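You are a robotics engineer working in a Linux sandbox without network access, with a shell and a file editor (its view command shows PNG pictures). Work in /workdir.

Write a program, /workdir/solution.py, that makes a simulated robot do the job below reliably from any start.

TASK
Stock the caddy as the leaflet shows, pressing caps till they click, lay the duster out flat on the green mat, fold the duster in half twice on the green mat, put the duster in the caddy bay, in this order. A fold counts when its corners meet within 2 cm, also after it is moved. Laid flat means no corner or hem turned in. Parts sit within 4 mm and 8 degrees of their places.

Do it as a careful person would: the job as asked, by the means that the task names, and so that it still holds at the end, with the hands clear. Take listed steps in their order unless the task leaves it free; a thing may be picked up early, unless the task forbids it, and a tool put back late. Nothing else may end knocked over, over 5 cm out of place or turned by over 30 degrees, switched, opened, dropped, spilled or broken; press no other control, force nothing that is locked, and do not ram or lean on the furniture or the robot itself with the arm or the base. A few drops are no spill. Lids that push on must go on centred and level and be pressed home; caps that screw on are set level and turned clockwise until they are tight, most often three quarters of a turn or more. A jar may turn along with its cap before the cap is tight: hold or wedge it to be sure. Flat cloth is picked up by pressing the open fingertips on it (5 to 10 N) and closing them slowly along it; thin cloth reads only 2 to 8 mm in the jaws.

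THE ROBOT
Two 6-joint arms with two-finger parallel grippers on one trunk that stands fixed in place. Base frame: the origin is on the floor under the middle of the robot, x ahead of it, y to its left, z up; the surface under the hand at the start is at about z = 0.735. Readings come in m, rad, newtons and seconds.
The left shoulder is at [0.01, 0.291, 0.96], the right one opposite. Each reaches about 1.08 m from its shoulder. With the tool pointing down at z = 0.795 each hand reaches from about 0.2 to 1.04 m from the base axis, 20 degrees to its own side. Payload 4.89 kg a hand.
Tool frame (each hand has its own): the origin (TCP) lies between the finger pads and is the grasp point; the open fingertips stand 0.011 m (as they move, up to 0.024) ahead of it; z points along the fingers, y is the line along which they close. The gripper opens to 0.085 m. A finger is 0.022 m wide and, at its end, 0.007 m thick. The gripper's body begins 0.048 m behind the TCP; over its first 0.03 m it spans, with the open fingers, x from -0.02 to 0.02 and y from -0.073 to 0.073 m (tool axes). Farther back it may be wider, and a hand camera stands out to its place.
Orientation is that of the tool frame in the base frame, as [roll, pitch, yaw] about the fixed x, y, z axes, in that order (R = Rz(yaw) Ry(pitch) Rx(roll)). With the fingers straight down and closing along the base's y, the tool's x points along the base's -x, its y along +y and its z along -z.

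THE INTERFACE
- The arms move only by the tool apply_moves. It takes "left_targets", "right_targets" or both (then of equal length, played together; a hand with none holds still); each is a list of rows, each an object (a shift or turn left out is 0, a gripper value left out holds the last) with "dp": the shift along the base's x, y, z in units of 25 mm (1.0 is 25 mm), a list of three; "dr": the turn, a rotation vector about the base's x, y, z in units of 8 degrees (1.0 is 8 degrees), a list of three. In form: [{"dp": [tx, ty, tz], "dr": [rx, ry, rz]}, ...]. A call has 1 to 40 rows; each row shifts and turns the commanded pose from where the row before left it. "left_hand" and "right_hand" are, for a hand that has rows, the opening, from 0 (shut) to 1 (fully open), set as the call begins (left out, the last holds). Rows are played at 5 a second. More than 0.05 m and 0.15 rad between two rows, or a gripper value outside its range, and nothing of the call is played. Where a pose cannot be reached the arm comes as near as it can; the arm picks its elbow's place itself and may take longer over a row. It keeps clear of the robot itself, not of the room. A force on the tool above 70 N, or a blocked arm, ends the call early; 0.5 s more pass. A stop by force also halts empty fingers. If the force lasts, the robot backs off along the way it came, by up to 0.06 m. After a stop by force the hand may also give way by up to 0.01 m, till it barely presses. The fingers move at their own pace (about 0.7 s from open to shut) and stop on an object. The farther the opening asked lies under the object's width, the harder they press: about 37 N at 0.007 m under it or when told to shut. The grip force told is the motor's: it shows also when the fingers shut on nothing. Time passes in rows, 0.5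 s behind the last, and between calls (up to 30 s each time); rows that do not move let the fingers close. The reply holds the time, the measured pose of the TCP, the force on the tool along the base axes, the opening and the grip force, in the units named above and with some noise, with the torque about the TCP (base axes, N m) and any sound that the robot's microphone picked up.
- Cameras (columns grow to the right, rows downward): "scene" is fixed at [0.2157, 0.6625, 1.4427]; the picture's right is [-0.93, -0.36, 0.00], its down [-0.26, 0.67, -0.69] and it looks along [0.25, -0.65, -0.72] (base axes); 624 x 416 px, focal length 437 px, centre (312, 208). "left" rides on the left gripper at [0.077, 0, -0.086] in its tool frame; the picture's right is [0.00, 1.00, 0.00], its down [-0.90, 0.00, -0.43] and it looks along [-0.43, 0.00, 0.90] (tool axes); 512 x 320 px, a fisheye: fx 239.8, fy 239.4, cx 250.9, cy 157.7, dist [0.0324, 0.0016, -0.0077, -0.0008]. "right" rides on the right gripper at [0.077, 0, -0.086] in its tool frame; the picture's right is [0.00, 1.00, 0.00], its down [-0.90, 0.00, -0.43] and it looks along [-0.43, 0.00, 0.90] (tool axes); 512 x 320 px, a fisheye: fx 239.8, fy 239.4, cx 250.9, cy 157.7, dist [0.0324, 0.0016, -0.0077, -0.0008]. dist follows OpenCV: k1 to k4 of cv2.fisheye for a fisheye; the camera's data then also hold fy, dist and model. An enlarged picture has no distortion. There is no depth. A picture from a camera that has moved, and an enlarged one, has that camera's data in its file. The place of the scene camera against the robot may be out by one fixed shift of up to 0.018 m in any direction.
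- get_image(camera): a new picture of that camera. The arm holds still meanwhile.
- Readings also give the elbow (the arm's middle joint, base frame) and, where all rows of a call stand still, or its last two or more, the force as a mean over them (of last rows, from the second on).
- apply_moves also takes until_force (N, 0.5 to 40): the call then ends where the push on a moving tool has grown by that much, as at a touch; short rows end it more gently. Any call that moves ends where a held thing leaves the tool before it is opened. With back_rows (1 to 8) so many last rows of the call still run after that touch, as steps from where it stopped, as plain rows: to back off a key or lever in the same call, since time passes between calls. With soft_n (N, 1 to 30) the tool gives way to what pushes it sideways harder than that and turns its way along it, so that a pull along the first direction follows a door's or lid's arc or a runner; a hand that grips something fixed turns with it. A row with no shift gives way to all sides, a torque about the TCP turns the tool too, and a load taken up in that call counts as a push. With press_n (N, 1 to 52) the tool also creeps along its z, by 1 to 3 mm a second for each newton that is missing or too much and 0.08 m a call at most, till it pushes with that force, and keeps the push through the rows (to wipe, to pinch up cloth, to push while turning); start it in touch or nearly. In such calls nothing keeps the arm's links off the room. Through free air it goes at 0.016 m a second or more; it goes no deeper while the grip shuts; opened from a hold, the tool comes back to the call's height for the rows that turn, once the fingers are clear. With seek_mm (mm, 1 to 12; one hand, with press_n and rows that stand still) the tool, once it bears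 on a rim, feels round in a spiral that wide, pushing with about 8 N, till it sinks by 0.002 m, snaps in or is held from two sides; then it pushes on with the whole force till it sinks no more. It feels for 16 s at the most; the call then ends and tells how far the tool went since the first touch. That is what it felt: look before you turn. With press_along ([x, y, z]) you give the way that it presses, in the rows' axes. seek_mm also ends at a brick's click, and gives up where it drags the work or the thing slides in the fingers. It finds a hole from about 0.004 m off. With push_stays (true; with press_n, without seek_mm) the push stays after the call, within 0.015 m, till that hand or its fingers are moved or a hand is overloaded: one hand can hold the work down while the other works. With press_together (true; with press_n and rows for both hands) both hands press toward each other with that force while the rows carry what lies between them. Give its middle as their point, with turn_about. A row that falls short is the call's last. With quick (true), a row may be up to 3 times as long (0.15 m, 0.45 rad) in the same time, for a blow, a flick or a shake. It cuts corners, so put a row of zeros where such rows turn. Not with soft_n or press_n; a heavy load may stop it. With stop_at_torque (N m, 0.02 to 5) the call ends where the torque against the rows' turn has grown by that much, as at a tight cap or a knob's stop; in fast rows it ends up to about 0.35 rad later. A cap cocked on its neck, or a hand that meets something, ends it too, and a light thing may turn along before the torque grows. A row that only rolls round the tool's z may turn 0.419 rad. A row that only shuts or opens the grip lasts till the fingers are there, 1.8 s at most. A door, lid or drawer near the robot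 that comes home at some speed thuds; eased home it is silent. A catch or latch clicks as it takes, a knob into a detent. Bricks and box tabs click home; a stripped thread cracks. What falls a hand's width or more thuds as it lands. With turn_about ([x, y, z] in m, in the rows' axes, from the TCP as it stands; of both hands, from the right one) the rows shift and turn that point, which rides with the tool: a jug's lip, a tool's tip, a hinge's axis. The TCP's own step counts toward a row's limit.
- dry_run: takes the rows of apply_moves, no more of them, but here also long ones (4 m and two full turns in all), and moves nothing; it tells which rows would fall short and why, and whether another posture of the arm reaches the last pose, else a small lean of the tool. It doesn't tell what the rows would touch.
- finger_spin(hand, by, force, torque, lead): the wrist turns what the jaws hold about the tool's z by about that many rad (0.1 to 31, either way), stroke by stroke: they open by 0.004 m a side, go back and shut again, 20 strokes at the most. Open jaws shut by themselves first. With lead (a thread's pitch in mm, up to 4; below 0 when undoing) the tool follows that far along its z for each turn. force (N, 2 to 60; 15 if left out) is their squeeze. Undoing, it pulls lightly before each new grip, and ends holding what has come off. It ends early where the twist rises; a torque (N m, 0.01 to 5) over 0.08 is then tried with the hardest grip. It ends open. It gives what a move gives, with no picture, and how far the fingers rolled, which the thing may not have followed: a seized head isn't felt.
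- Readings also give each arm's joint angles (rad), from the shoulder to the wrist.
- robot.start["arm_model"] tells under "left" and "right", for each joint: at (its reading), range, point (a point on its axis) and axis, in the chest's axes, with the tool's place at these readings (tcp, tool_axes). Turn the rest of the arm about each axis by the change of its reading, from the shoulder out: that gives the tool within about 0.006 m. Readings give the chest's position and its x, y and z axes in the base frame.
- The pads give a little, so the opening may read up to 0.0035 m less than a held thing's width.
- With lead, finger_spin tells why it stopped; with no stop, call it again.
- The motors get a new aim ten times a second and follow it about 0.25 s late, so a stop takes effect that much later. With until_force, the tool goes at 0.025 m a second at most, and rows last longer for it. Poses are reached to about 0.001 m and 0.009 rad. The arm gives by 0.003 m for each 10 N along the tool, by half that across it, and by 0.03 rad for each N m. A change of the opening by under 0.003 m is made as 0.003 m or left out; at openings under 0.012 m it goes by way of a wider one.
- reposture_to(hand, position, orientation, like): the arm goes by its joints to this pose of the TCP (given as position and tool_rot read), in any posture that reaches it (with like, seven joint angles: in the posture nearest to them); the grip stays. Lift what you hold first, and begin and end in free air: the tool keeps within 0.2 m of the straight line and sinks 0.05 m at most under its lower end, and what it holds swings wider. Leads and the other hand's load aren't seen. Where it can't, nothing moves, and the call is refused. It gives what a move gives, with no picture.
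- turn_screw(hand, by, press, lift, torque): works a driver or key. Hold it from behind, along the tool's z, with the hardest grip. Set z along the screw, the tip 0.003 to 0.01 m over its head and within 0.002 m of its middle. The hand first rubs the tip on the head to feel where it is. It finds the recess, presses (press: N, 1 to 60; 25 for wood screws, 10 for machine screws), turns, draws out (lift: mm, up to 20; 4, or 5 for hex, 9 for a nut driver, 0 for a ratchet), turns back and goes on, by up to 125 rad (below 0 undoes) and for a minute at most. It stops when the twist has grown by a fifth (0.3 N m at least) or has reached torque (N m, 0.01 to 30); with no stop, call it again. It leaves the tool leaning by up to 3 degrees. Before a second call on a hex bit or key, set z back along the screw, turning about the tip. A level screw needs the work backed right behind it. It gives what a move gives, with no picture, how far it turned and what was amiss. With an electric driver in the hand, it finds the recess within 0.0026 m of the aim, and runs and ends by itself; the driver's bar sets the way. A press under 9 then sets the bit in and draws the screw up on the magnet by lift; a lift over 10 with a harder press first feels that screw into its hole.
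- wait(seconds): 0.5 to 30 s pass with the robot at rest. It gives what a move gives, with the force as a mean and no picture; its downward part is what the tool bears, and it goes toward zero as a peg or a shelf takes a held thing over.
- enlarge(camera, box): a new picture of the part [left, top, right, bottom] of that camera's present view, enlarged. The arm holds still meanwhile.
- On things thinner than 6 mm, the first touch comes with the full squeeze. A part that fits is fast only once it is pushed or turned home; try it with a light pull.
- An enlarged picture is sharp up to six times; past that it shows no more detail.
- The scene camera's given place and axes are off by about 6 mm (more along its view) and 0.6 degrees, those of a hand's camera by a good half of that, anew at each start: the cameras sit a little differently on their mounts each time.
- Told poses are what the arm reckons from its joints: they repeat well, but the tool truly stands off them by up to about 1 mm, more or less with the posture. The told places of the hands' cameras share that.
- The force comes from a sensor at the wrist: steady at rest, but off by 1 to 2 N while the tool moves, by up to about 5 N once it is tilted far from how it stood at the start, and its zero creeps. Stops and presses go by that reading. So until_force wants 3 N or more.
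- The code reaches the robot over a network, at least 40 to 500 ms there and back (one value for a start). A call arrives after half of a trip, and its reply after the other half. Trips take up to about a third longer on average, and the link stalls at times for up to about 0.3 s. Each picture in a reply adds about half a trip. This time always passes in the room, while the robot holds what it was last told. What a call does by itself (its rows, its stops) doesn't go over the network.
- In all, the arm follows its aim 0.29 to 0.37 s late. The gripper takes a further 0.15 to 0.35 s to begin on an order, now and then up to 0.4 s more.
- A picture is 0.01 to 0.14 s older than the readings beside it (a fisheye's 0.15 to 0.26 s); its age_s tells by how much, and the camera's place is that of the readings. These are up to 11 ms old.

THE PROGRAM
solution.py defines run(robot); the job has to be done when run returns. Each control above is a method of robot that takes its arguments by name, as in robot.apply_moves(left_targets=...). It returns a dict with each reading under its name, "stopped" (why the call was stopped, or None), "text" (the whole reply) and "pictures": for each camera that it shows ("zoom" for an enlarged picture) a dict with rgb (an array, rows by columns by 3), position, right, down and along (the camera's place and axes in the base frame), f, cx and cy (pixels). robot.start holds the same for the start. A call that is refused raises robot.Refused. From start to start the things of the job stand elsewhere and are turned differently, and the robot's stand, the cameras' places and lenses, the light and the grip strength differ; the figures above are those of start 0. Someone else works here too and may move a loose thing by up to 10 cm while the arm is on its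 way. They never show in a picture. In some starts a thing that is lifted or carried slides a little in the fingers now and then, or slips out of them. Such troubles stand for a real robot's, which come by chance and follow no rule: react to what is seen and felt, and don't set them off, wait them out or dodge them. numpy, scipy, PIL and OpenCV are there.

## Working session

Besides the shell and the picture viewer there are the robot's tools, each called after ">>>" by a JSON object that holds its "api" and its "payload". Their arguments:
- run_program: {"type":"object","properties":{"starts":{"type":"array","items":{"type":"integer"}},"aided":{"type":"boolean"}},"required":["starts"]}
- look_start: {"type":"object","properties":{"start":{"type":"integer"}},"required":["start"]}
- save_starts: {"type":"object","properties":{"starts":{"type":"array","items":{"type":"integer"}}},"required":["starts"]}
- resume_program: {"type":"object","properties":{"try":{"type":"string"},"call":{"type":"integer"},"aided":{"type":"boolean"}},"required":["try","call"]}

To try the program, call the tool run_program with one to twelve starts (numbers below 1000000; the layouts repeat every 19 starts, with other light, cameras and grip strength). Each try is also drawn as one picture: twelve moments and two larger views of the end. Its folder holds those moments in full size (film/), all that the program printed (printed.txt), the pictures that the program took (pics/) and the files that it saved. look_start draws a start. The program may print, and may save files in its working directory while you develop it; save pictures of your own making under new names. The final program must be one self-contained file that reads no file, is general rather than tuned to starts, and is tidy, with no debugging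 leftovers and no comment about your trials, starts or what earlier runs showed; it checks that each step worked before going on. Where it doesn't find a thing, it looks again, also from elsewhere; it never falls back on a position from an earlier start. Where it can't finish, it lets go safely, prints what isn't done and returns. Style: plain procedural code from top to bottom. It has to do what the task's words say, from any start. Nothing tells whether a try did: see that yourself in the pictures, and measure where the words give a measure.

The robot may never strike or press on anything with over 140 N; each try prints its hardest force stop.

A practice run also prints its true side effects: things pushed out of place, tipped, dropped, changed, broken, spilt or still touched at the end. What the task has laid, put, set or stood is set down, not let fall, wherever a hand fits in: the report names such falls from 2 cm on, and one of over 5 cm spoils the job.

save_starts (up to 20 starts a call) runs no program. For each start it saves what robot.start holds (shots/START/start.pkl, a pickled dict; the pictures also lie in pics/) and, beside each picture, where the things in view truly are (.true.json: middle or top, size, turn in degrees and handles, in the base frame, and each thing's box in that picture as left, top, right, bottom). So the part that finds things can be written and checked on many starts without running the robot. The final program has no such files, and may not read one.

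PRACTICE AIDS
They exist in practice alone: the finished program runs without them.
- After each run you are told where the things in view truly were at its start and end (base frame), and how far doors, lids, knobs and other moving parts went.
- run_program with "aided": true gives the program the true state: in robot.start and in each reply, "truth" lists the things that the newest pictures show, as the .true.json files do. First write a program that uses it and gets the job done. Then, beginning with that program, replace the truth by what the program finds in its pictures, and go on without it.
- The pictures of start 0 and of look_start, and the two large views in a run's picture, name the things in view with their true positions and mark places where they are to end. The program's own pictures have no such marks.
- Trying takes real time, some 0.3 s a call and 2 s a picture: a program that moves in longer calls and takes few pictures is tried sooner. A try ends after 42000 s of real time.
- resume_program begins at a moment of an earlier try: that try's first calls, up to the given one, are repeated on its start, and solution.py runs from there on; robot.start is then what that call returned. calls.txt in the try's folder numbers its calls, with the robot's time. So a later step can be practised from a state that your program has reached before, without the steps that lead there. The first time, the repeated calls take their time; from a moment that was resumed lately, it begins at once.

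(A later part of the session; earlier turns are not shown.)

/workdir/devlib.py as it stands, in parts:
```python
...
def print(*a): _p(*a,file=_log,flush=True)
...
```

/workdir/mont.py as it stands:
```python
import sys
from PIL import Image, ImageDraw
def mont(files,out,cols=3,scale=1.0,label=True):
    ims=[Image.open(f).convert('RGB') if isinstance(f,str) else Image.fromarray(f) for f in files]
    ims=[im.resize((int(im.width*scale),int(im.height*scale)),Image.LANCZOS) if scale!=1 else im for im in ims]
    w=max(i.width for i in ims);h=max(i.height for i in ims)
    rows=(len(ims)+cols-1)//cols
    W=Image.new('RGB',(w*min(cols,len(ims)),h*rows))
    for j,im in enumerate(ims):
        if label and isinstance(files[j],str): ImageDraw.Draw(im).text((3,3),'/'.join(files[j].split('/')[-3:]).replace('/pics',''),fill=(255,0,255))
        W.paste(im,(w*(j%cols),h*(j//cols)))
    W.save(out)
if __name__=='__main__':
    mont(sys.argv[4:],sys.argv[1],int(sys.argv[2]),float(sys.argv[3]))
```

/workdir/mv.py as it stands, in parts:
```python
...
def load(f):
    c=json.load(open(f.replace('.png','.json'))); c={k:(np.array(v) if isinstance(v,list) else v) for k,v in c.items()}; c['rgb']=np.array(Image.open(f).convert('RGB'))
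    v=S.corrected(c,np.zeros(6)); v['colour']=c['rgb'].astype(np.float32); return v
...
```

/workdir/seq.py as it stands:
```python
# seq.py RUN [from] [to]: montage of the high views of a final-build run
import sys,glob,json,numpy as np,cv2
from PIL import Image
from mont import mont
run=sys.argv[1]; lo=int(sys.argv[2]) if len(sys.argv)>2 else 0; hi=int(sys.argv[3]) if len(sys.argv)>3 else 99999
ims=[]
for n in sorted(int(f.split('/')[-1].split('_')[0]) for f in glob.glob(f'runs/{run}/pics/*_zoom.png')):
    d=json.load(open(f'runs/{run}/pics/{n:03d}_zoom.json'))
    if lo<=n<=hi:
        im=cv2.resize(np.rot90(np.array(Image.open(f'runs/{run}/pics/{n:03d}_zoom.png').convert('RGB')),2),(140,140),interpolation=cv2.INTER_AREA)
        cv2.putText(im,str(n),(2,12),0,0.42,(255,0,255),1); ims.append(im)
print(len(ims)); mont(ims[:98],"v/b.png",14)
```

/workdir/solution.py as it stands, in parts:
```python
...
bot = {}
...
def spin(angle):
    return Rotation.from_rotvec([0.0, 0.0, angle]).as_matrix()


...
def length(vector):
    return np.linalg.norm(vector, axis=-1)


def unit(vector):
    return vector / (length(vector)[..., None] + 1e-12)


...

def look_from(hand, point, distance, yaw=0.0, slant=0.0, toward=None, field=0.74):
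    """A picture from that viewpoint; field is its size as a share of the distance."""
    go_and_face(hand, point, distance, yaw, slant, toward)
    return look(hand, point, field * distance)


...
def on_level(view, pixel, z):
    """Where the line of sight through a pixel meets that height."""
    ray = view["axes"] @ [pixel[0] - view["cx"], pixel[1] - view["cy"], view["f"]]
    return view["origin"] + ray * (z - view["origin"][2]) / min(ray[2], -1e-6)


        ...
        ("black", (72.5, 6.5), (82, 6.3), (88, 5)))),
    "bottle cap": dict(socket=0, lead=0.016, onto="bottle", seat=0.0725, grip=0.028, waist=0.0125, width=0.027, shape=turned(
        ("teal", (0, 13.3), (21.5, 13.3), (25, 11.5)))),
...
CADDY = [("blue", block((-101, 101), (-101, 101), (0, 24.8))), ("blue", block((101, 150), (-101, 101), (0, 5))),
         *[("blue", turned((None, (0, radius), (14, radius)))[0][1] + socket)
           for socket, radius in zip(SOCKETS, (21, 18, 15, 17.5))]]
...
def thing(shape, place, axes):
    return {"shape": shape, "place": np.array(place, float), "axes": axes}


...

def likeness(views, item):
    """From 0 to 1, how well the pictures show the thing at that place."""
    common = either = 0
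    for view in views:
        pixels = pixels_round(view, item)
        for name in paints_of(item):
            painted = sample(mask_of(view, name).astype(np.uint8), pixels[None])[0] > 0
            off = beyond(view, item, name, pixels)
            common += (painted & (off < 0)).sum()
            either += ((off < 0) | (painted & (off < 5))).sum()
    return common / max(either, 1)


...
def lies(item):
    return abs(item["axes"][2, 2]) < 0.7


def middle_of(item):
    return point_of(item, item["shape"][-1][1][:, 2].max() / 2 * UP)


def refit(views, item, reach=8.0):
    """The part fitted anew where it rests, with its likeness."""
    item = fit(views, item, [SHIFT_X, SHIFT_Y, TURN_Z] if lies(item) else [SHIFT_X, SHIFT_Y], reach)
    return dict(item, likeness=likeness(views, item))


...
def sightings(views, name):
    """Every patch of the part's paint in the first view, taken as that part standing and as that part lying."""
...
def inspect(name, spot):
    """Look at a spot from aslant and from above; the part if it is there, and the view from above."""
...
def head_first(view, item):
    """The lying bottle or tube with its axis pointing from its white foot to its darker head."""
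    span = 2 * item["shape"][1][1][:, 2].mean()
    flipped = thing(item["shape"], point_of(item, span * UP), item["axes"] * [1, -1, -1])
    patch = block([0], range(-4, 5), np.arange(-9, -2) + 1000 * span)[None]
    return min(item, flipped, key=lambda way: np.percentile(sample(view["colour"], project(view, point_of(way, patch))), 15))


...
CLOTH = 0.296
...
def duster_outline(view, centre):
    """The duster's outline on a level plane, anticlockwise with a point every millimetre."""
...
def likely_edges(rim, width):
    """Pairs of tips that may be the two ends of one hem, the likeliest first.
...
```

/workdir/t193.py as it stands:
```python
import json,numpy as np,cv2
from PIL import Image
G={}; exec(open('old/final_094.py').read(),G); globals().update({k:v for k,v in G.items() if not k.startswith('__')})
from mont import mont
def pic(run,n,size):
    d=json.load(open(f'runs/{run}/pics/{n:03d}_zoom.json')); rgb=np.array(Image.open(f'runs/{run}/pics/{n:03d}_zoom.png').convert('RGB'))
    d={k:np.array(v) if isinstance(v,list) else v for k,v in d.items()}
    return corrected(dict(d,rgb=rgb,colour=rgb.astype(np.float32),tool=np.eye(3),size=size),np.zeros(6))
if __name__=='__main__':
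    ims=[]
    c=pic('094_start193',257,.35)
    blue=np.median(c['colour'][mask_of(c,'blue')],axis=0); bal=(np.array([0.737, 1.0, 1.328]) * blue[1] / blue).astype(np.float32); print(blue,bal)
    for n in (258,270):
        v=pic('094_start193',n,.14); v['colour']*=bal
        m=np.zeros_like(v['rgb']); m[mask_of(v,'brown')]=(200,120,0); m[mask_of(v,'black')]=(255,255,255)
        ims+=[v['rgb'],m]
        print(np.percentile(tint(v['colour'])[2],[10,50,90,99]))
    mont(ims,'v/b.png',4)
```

```bash
cd /workdir; python3 - <<'E'
import pickle,numpy as np
np.set_printoptions(precision=3,suppress=True)
d=pickle.load(open('shots/0/start.pkl','rb')); m=d['arm_model']['right']
for k,v in m.items():
    if isinstance(v,list) and isinstance(v[0],dict):
        for j in v: print({a:(np.round(b,3).tolist() if not isinstance(b,str) else b) for a,b in j.items()})
    else: print(k,np.round(v,3).tolist())
E
ls *.py | tr '\n' ' '
```

```text
at [-0.514, -0.002, 0.0, 1.856, 1.854, 1.571, -0.514]
range [[-2.967, 2.967], [-1.658, 1.955], [0.0, 0.0], [0.035, 2.862], [-1.152, 4.765], [-2.967, 2.967], [-3.054, 3.054]]
point [[0.06, -0.42, 0.0], [0.128, -0.3, 0.0], [0.128, -0.3, 0.0], [0.063, -0.413, 0.425], [0.39, -0.598, 0.316], [0.453, -0.488, 0.316], [0.54, -0.537, 0.216]]
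axis [[0.0, 0.0, 1.0], [0.492, 0.871, 0.0], [0.0, 0.0, 0.0], [0.492, 0.871, 0.0], [-0.492, -0.871, 0.0], [-0.871, 0.492, -0.0], [0.0, 0.0, -1.0]]
  File "<stdin>", line 7, in <module>
    return _wrapfunc(a, 'round', decimals=decimals, out=out)
    return _wrapit(obj, method, *args, **kwds)
    result = getattr(arr, method)(*args, **kwds)
numpy._core._exceptions._UFuncOutputCastingError: Cannot cast ufunc 'multiply' output from dtype('float64') to dtype('bool') with casting rule 'same_kind'
```

```bash
cd /workdir; cat > cls5.py <<'E'
import pickle,numpy as np
E=pickle.load(open('/tmp/E.pkl','rb'))
for w in (1,.5,.25,0):
    acc=0;R=[]
    for i,e in enumerate(E):
        if e['ev'] not in('smooth','iron'): acc=0
        if e.get('square'):
            acc+=e['lacks']@[1,w,-1,-w]
            if e['ev']!='iron' and (i+1==len(E) or E[i+1]['ev']!='smooth'): R.append((acc*(1 if e['A'] else -1),i+1<len(E) and E[i+1]['ev']=='iron'))
    print(w,len(R),[(round(a),b) for a,b in sorted(R)[:7]])
E
python3 cls5.py; cat > t210.py <<'E'
import glob
src=open('t193.py').read().replace('old/final_094.py','solution.py').split("if __name__")[0]; exec(src)
np.set_printoptions(precision=3,suppress=True)
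bot['caddy']=thing(CADDY,[.541,-.134,.735],spin(np.radians(3))); bot['stocked']=['bottle','bottle cap']
R='095_start210'
for a,b in ((273,277),(281,286),(292,296),(314,318),(322,326)):
    vs=[pic(R,a,.15),pic(R,b,.24)]; q=vs*3; G['look_from']=lambda *a,**k:q.pop(0)
    print(a,[(lies(i),round(i['likeness'],2)) for i in sightings(vs,'tube')])
    r=inspect('tube',np.array([.665,-.12,.76]))
    if r:
        it=head_first(r[1],r[0]); print('   ',middle_of(it),it['axes'][:,2],round(likeness(vs,it),2))
        h=refit([pic(R,309,.13)],it); print('    hover',round(h['likeness'],2),middle_of(h),h['axes'][:,2])
E
python3 t210.py; python3 seq.py 095_start210 330 900 >/dev/null; python3 - <<'E'
exec(open('/workdir/t193.py').read().replace('old/final_094.py','solution.py').split("if __name__")[0])
bot['caddy']=thing(CADDY,[.498,-.243,.735],spin(np.radians(206)))
for n in (1227,1331,1416,1487,1573,1654,2227,2306):
    v=pic('095_start212',n,.5); rim=duster_outline(v,on_level(v,(256,256),.737)); o=[]
    for a,b in likely_edges(rim,.05):
        span,al=length(b['point']-a['point']),unit(b['point']-a['point'])
        o.append((al.round(1).tolist(),round(float(np.arccos([a['ahead']@al,-b['back']@al]).sum()+abs(a['angle']-1.571)+abs(b['angle']-1.571)+15*abs(span-CLOTH)),2)))
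    print(n,o)
E
```

```text
1 70 [(-40, True), (-33, False), (-7, True), (-4, True), (0, True), (1, True), (4, True)]
0.5 70 [(-33, True), (-29, False), (-1, True), (0, True), (0, True), (1, True), (5, True)]
0.25 70 [(-29, True), (-28, False), (-1, True), (1, True), (1, True), (2, True), (5, True)]
0 70 [(-26, False), (-26, True), (-3, True), (-2, True), (1, True), (2, True), (4, False)]
273 [(np.False_, np.float64(0.17)), (np.True_, np.float64(0.63))]
281 [(np.False_, np.float64(0.25)), (np.True_, np.float64(0.6))]
    [ 0.661 -0.119  0.772] [ 0.317  0.945 -0.084] 0.88
    hover 0.93 [ 0.665 -0.117  0.772] [ 0.292  0.953 -0.084]
292 [(np.False_, np.float64(0.27)), (np.True_, np.float64(0.67))]
    [ 0.657 -0.129  0.749] [ 0.915 -0.404  0.   ] 0.67
    hover 0.59 [ 0.658 -0.118  0.749] [ 0.377 -0.926  0.   ]
314 [(np.False_, np.float64(0.31)), (np.True_, np.float64(0.62))]
322 [(np.False_, np.float64(0.26)), (np.True_, np.float64(0.61))]
    [ 0.662 -0.119  0.771] [ 0.325  0.943 -0.076] 0.89
    hover 0.94 [ 0.665 -0.117  0.771] [ 0.296  0.952 -0.076]
1227 [([1.0, 0.2], 0.46), ([0.2, -1.0], 1.2), ([-0.1, 1.0], 0.48), ([-1.0, -0.1], 1.36), ([0.1, -1.0], 1.63), ([-1.0, -0.2], 1.51)]
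1331 [([-1.0, -0.1], 0.36), ([0.1, -1.0], 1.35), ([-0.1, 1.0], 0.62), ([0.2, -1.0], 1.45), ([1.0, 0.2], 1.44), ([1.0, 0.1], 2.05)]
1416 [([-1.0, -0.1], 0.44), ([0.1, -1.0], 0.71), ([-0.1, 1.0], 0.48), ([1.0, 0.1], 0.83)]
1487 [([-1.0, -0.2], 0.15), ([-0.1, 1.0], 0.17), ([0.1, -1.0], 1.41), ([0.3, -1.0], 1.45), ([1.0, 0.2], 1.44), ([1.0, 0.0], 1.76)]
1573 [([-1.0, -0.1], 0.25), ([0.1, -1.0], 0.67), ([-0.1, 1.0], 0.27), ([1.0, 0.1], 0.84)]
1654 [([-1.0, -0.1], 0.33), ([0.1, -1.0], 1.24), ([-0.2, 1.0], 0.55), ([0.2, -1.0], 1.54), ([1.0, 0.2], 1.32), ([1.0, 0.1], 1.76)]
2227 [([-1.0, -0.1], 0.31), ([0.2, -1.0], 0.84), ([-0.1, 1.0], 0.35), ([1.0, 0.1], 0.71)]
2306 [([-1.0, -0.1], 0.69), ([0.1, -1.0], 0.97), ([1.0, 0.1], 0.88), ([-0.1, 1.0], 0.85)]
```

View /workdir/v/b.png

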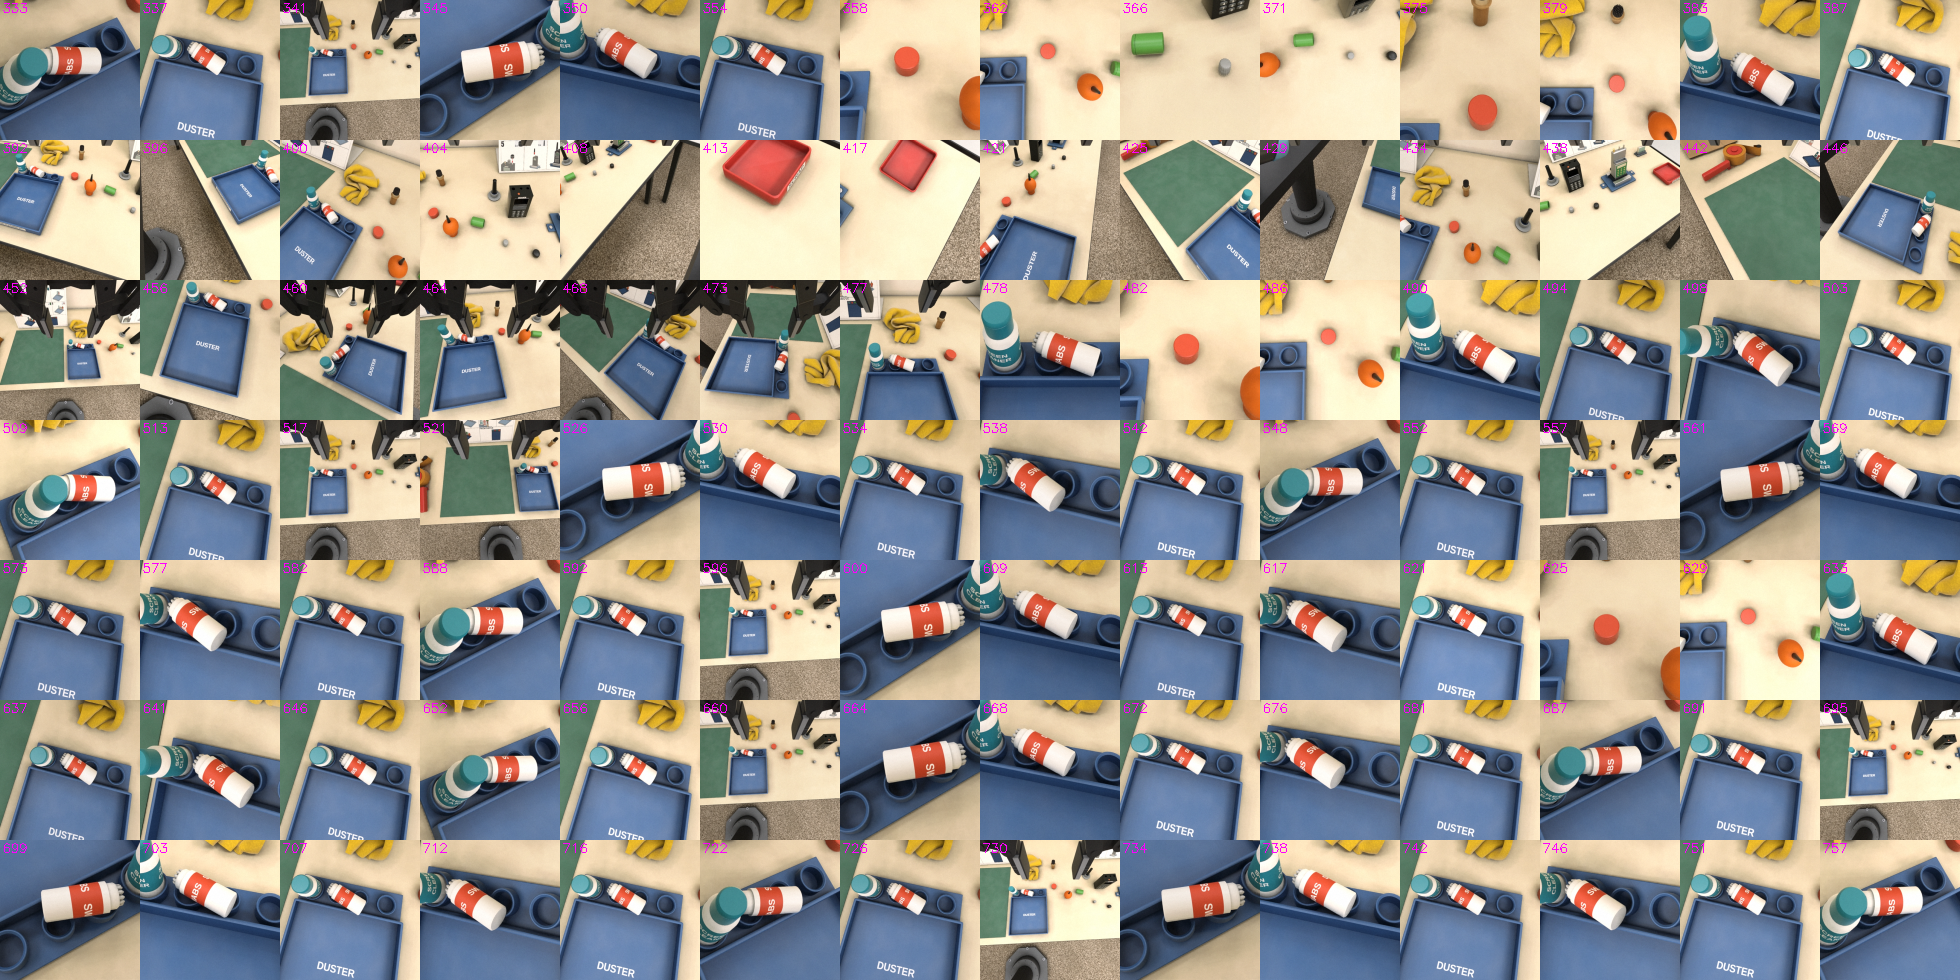

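```bash
cd /workdir; ls; cat src/p1_base.py
```

```text
__pycache__
build.py
c5.py
c6.py
c7.py
c8.py
cal.py
cls.py
cls2.py
cls3.py
cls4.py
cls5.py
cn.py
colstat.py
corners.pkl
corners.py
crop.py
cz.py
devlib.py
e1.py
e2.py
e3.py
e4.py
e5.py
ed.py
edges.pkl
f2.py
f3.py
f4.py
hv.py
ims.py
last.sh
lev.py
lg.sh
log.txt
mkcal.py
mock.py
mont.py
mounts.pkl
mv.py
old
pairs.pkl
pics
pk.py
plans.py
pp.py
prof.py
runs
s1.py
s2.py
s3.py
s5.py
s6.py
s7.py
s8.py
satstat.py
seq.py
shots
show.sh
solution.py
src
st.py
start0
steps.sh
strips.pkl
sv.py
t1.py
t193.py
t193b.py
t193c.py
t2.py
t210.py
t_find.py
tend.py
tend2.py
tips.py
truth.py
two.sh
v
vw.py
"""Stock the cleaning caddy, spread the duster, fold it twice and put it in the caddy bay.

A hand's pose is six numbers: the TCP (x, y, z), the yaw of the tool, and its lean, a level
vector that points where the fingers point and is as long as their angle from straight down.
"""
import cv2
import numpy as np
from scipy import ndimage
from scipy.optimize import least_squares
from scipy.spatial import ConvexHull
from scipy.spatial.transform import Rotation

TABLE = 0.735
OPEN = 0.085
CLEAR = 0.93
UP = np.array([0.0, 0.0, 1.0])
SIDE = {"left": 1, "right": -1}
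OTHER = {"left": "right", "right": "left"}
DOWN = np.diag([-1.0, 1.0, -1.0])
LENS = np.array([0.077, 0.0, -0.086])
LENS_AXES = np.array([[0.0, -0.903, -0.43], [1.0, 0.0, 0.0], [0.0, -0.43, 0.903]])

# Hue from and to, in degrees, and the least and most saturation.
PAINTS = {"red": (345, 17, 0.45, 2), "orange": (17, 30, 0.62, 2), "brown": (25, 41, 0.42, 0.75),
          "yellow": (38, 64, 0.46, 2), "green": (78, 122, 0.40, 2), "mat": (112, 160, 0.17, 0.45),
          "teal": (160, 198, 0.25, 2), "blue": (198, 240, 0.20, 2)}

bot = {}


# ---------------------------------------------------------------- geometry

def heading(angle):
    return np.array([np.cos(angle), np.sin(angle), 0.0])


def bearing(vector):
    return np.arctan2(vector[1], vector[0])


def spin(angle):
    return Rotation.from_rotvec([0.0, 0.0, angle]).as_matrix()


def wrap(angle, period=2 * np.pi):
    return (angle + period / 2) % period - period / 2


def length(vector):
    return np.linalg.norm(vector, axis=-1)


def unit(vector):
    return vector / (length(vector)[..., None] + 1e-12)


def at_height(point, z):
    return np.array([point[0], point[1], z])


def pose(point, yaw=0.0, lean=0.0, toward=None):
    """The fingers lean toward the bearing given, or else away from the hand's camera."""
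    way = heading(yaw if toward is None else toward)
    return np.array([*point, yaw, lean * way[0], lean * way[1]])


def shifted(start, shift):
    return start + np.array([*shift, 0.0, 0.0, 0.0])


def raised(where, z):
    return np.array([where[0], where[1], z, *where[3:]])


def tool_axes(where):
    return Rotation.from_rotvec([where[5], -where[4], 0.0]).as_matrix() @ spin(where[3]) @ DOWN


def pose_from(point, axes, near):
    """The pose with these tool axes, its yaw counted so as to lie near the one given."""
    lean = unit(axes[:2, 2]) * np.arccos(np.clip(-axes[2, 2], -1, 1))
    twist = Rotation.from_rotvec([lean[1], -lean[0], 0.0]).as_matrix().T @ axes @ DOWN
    return np.array([*point, near + wrap(bearing(twist[:, 0]) - near), *lean])


def carried(where, point, goal, turn):
    """The pose at which a point that rides with the tool is at the goal, after a turn by that rotation vector."""
    turning = Rotation.from_rotvec(turn).as_matrix()
    return pose_from(goal + turning @ (where[:3] - point), turning @ tool_axes(where), where[3] + turn[2])


def fingertips(where):
    return where[:3] + 0.024 * tool_axes(where)[:, 2]


def gripping(point, fingers, closing, near):
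    """The pose with the shut fingertips at the point, the fingers pointing and closing those ways, near that yaw."""
    return pose_from(point - 0.024 * fingers, np.array([np.cross(closing, fingers), closing, fingers]).T, near)


def on_tips(point, yaw, lean):
    """The pose at which the shut fingertips are at the point."""
    where = np.array([0.0, 0.0, 0.0, yaw, lean[0], lean[1]])
    return shifted(where, point - fingertips(where))


# ---------------------------------------------------------------- readings and moves

def here(hand):
    now = bot["now"]
    axes = Rotation.from_euler("xyz", now[hand + "_tool_rot"]).as_matrix()
    joints = now[hand + "_joint angles"]
    return pose_from(now[hand + "_position"], axes, SIDE[hand] * (joints[6] - joints[0]))


def gap(hand):
    return bot["now"][hand + "_gripper_width"]


def easy_yaw(hand, point):
    """The yaw at which the wrist stands in the middle of its range."""
    reach = point[:2] - shoulder(hand)[:2]
    return bearing(reach) + SIDE[hand] * np.arcsin(min(1.0, 0.13 / length(reach)))


def wrist_spared(hand, where, turn):
    """The grip, or the same one with the hand half a turn round if its wrist would come to its end during the turn."""
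    off = where[3] + turn / 2 - easy_yaw(hand, where)
    if abs(off) + abs(turn) / 2 < 2.5 or abs(off) < np.pi / 2:
        return where
    return np.array([*where[:3], where[3] - np.pi * np.sign(off), *where[4:]])


def rows_through(start, path):
    rows = []
    for before, after in zip([start, *path], path):
        turn = Rotation.from_matrix(tool_axes(after) @ tool_axes(before).T).as_rotvec()
        rows.append({"dp": ((after[:3] - before[:3]) / 0.025).tolist(),
                     "dr": (turn / np.radians(8)).tolist()})
    return rows


def play(paths, jaws=None, **options):
    """Run the hands through lists of poses; returns why they were stopped, or None."""
    rows = {hand: rows_through(here(hand), path) for hand, path in paths.items()}
    for hand, opening in (jaws or {}).items():
        options[hand + "_hand"] = float(np.clip(opening / OPEN, 0, 1))
    count = len(next(iter(rows.values())))
    calls = -(-count // 40)
    for k in range(calls):
        part = slice(k * count // calls, (k + 1) * count // calls)
        targets = {hand + "_targets": rows[hand][part] for hand in rows}
        bot["now"] = bot["robot"].apply_moves(**targets, **options)
        bot["clicks"] += sum(line.startswith("heard") and ("snap" in line or "click" in line)
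                             for line in bot["now"]["text"].splitlines())
        stopped = bot["now"]["stopped"]
        if stopped and ("passed its limit" in stopped or "blocked" in stopped):
            bot["now"] = bot["robot"].apply_moves(**{hand + "_targets": [{"dp": [0.0, 0.0, 0.3]}] for hand in rows})
            raise RuntimeError("an arm ran into something")
        if stopped:
            return stopped
    return None


def line(starts, goals, step=0.045, turn=0.13, ease=0.0):
    """Straight paths of equal length; ease, up to 1, softens their start and end."""
    need = max(max(length(goals[h][:3] - starts[h][:3]) / step,
                   (abs(goals[h][3] - starts[h][3]) + length(goals[h][4:] - starts[h][4:])) / turn)
               for h in goals)
    count = max(1, int(np.ceil(need * (1 + ease))))
    share = np.arange(1, count + 1) / count
    share = share - ease * np.sin(2 * np.pi * share) / (2 * np.pi)
    return {h: [starts[h] + s * (goals[h] - starts[h]) for s in share] for h in goals}


def route(stops, **pace):
    """One path through several sets of goals."""
    starts = {hand: here(hand) for hand in stops[0]}
    paths = {hand: [] for hand in starts}
    for goals in stops:
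        for hand, part in line(starts, goals, **pace).items():
            paths[hand] += part
        starts = goals
    return paths


def move(*stops, jaws=None, **pace):
    """Go through the goals; False if something left the fingers on the way."""
    if play(route(stops, **pace), jaws):
        return False
    for _ in range(2):
        if max(length(here(hand)[:3] - goal[:3]) for hand, goal in stops[-1].items()) < 0.015:
            return True
        play(route(stops[-1:], step=0.02))
    raise RuntimeError("a hand can't get to where it is needed")


def short_hands(*stops):
    paths = route(stops, step=0.25, turn=0.6)
    targets = {hand + "_targets": rows_through(here(hand), paths[hand]) for hand in paths}
    text = bot["robot"].dry_run(**targets)["text"]
    if "every row is in reach" in text:
        return []
    return [hand for hand in paths if hand + " hand would" in text] or list(paths)


def reachable(*stops):
    return not short_hands(*stops)


def shoulder(hand):
    return np.array([0.06, 0.42 * SIDE[hand], 0.96])


def eased(hand, where, level_pads):
    """The pose leaning a little more, so that a far wrist comes nearer and one at the body moves off."""
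    wrist = where[:3] - 0.26 * tool_axes(where)[:, 2]
    change = np.zeros(3)
    if length(wrist - shoulder(hand)) > 0.80:
        change = unit(at_height(wrist - shoulder(hand), 0.0))
    elif wrist[0] < 0.36:
        change = heading(np.pi)
    if level_pads:
        change = heading(where[3]) * np.sign(change @ heading(where[3]))
    return on_tips(fingertips(where), where[3], where[4:] + 0.1 * change[:2])


def within_reach(*stops, level_pads=False):
    """The goals, with the hands leaning as they must to get there; None if no lean will do."""
    for _ in range(5 if level_pads else 9):
        short = short_hands(*stops)
        if not short:
            return stops
        stops = [{hand: eased(hand, where, level_pads) if hand in short else where for hand, where in goals.items()}
                 for goals in stops]
    return None


def stay(hands, rows=2, jaws=None, **options):
    return play({hand: [here(hand)] * rows for hand in hands}, jaws, **options)


def set_jaws(jaws):
    stay(list(jaws), 2, jaws)


def feel(goals, newtons, step=0.005):
    """Creep toward the goals; True if something was met on the way."""
    return play(route([goals], step=step), until_force=newtons) is not None


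def parked(hand):
    return pose([0.46, 0.50 * SIDE[hand] + 0.08, 1.10])


def risen(hand, z):
    """The hand's pose at least that high, and drawn in as far as the arm's length calls for."""
    where = raised(here(hand), max(z, here(hand)[2]))
    reach = where[:3] - 0.242 * tool_axes(where)[:, 2] - shoulder(hand)
    return shifted(where, -max(0.0, length(reach) - 0.87) * unit(at_height(reach, 0.0)))


def park(*hands):
    """Rise clear of everything on the table, then go aside."""
    hands = [hand for hand in hands if length(here(hand) - parked(hand)) > 0.03]
    if hands:
        move({hand: risen(hand, 0.95) for hand in hands}, {hand: parked(hand) for hand in hands})


# ---------------------------------------------------------------- cameras

def corrected(view, mount):
    """The view with its camera shifted and turned by mount, in the tool's axes."""
    told = np.array([view["right"], view["down"], view["along"]]).T
    return dict(view, origin=view["position"] + view["tool"] @ mount[:3],
                axes=Rotation.from_rotvec(view["tool"] @ mount[3:]).as_matrix() @ told)


def project(view, points):
    x, y, z = np.moveaxis((points - view["origin"]) @ view["axes"], -1, 0)
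    if view.get("model") != "fisheye":
        z = np.maximum(z, 1e-4)
        return np.stack([view["cx"] + view["f"] * x / z, view["cy"] + view["f"] * y / z], -1)
    off = np.hypot(x, y) + 1e-12
    angle = np.arctan2(off, z)
    scale = angle * np.polyval([*view["dist"][::-1], 1.0], angle ** 2) / off
    return np.stack([view["cx"] + view["f"] * x * scale, view["cy"] + view["fy"] * y * scale], -1)


def look(hand, point, size):
    """An enlarged picture of a field of that size round the point."""
    where = here(hand)
    axes = tool_axes(where)
    lens = dict(bot["lens"][hand], origin=where[:3] + axes @ LENS, axes=axes @ LENS_AXES)
    half = min(158.0, lens["f"] * np.arctan(size / 2 / length(point - lens["origin"])))
    u, v = np.clip(project(lens, point), half, np.array([512, 320]) - half)
    box = [float(edge) for edge in (u - half, v - half, u + half, v + half)]
    picture = bot["robot"].enlarge(camera=hand, box=box)["pictures"]["zoom"]
    view = dict(picture, tool=axes, size=size, colour=picture["rgb"].astype(np.float32) * bot["balance"][hand])
    log_view(view)
    return corrected(view, bot["mount"][hand])


def viewpoint(point, distance, yaw=0.0, slant=0.0, toward=None):
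    """The pose from which the camera sees the point clear of the fingers, at that slant from above."""
    where = pose([0.0, 0.0, 0.0], yaw, slant, toward)
    where[4:] -= 0.15 * heading(yaw)[:2]
    where[:3] = point - tool_axes(where) @ (LENS + distance * np.array([-np.sin(0.15), 0.0, np.cos(0.15)]))
    return where


def go_and_face(hand, point, distance, yaw=0.0, slant=0.0, toward=None):
    """Rise, and go to that viewpoint or one like it that is in reach."""
    above = {hand: risen(hand, CLEAR)}
    goals = [viewpoint(point, distance, yaw + turn, slant * share, toward)
             for share in (1.0, 0.6) for turn in (0.0, 0.7, -0.7, 1.4, -1.4)]
    goals += [viewpoint(point, distance, yaw, slant + more) for more in (0.15, 0.3, 0.6)]
    goal = next((goal for goal in goals if reachable(above, {hand: goal})), None)
    if goal is not None:
        move(above, {hand: goal})
        stay([hand], 1)


def look_from(hand, point, distance, yaw=0.0, slant=0.0, toward=None, field=0.74):
    """A picture from that viewpoint; field is its size as a share of the distance."""
    go_and_face(hand, point, distance, yaw, slant, toward)
    return look(hand, point, field * distance)


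def sample(image, pixels):
    pixels = pixels.astype(np.float32)
    return cv2.remap(image, pixels[..., 0], pixels[..., 1], cv2.INTER_LINEAR)


def plan_view(view, centre, half, z, cell=0.001):
    """The picture laid out on a level plane: its colours, and the place of each cell."""
    steps = np.arange(half, -half, -cell)
    x, y = np.meshgrid(centre[0] + steps, centre[1] + steps, indexing="ij")
    places = np.stack([x, y, np.full_like(x, z)], -1)
    return sample(view["colour"], project(view, places)), places


def tint(colour):
    """Hue in degrees, saturation from 0 to 1, and brightness."""
    soft = cv2.GaussianBlur(colour, (3, 3), 0)
    return np.moveaxis(cv2.cvtColor(soft, cv2.COLOR_RGB2HSV), -1, 0)


def paint(colour, name):
    hue, saturation, brightness = tint(colour)
    if name == "black":
        return (brightness < 0.3 * np.percentile(brightness, 90)) & ~(paint(colour, "blue") & (saturation > 0.45))
    hue_from, hue_to, least, most = PAINTS[name]
    return ((hue - hue_from) % 360 < (hue_to - hue_from) % 360) & (least < saturation) & (saturation < most) & (brightness > 20)


def largest(mask):
    labels, count = ndimage.label(mask)
    if count == 0:
        return mask
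    return labels == 1 + np.argmax(np.bincount(labels.ravel())[1:])


def on_level(view, pixel, z):
    """Where the line of sight through a pixel meets that height."""
    ray = view["axes"] @ [pixel[0] - view["cx"], pixel[1] - view["cy"], view["f"]]
    return view["origin"] + ray * (z - view["origin"][2]) / min(ray[2], -1e-6)
```

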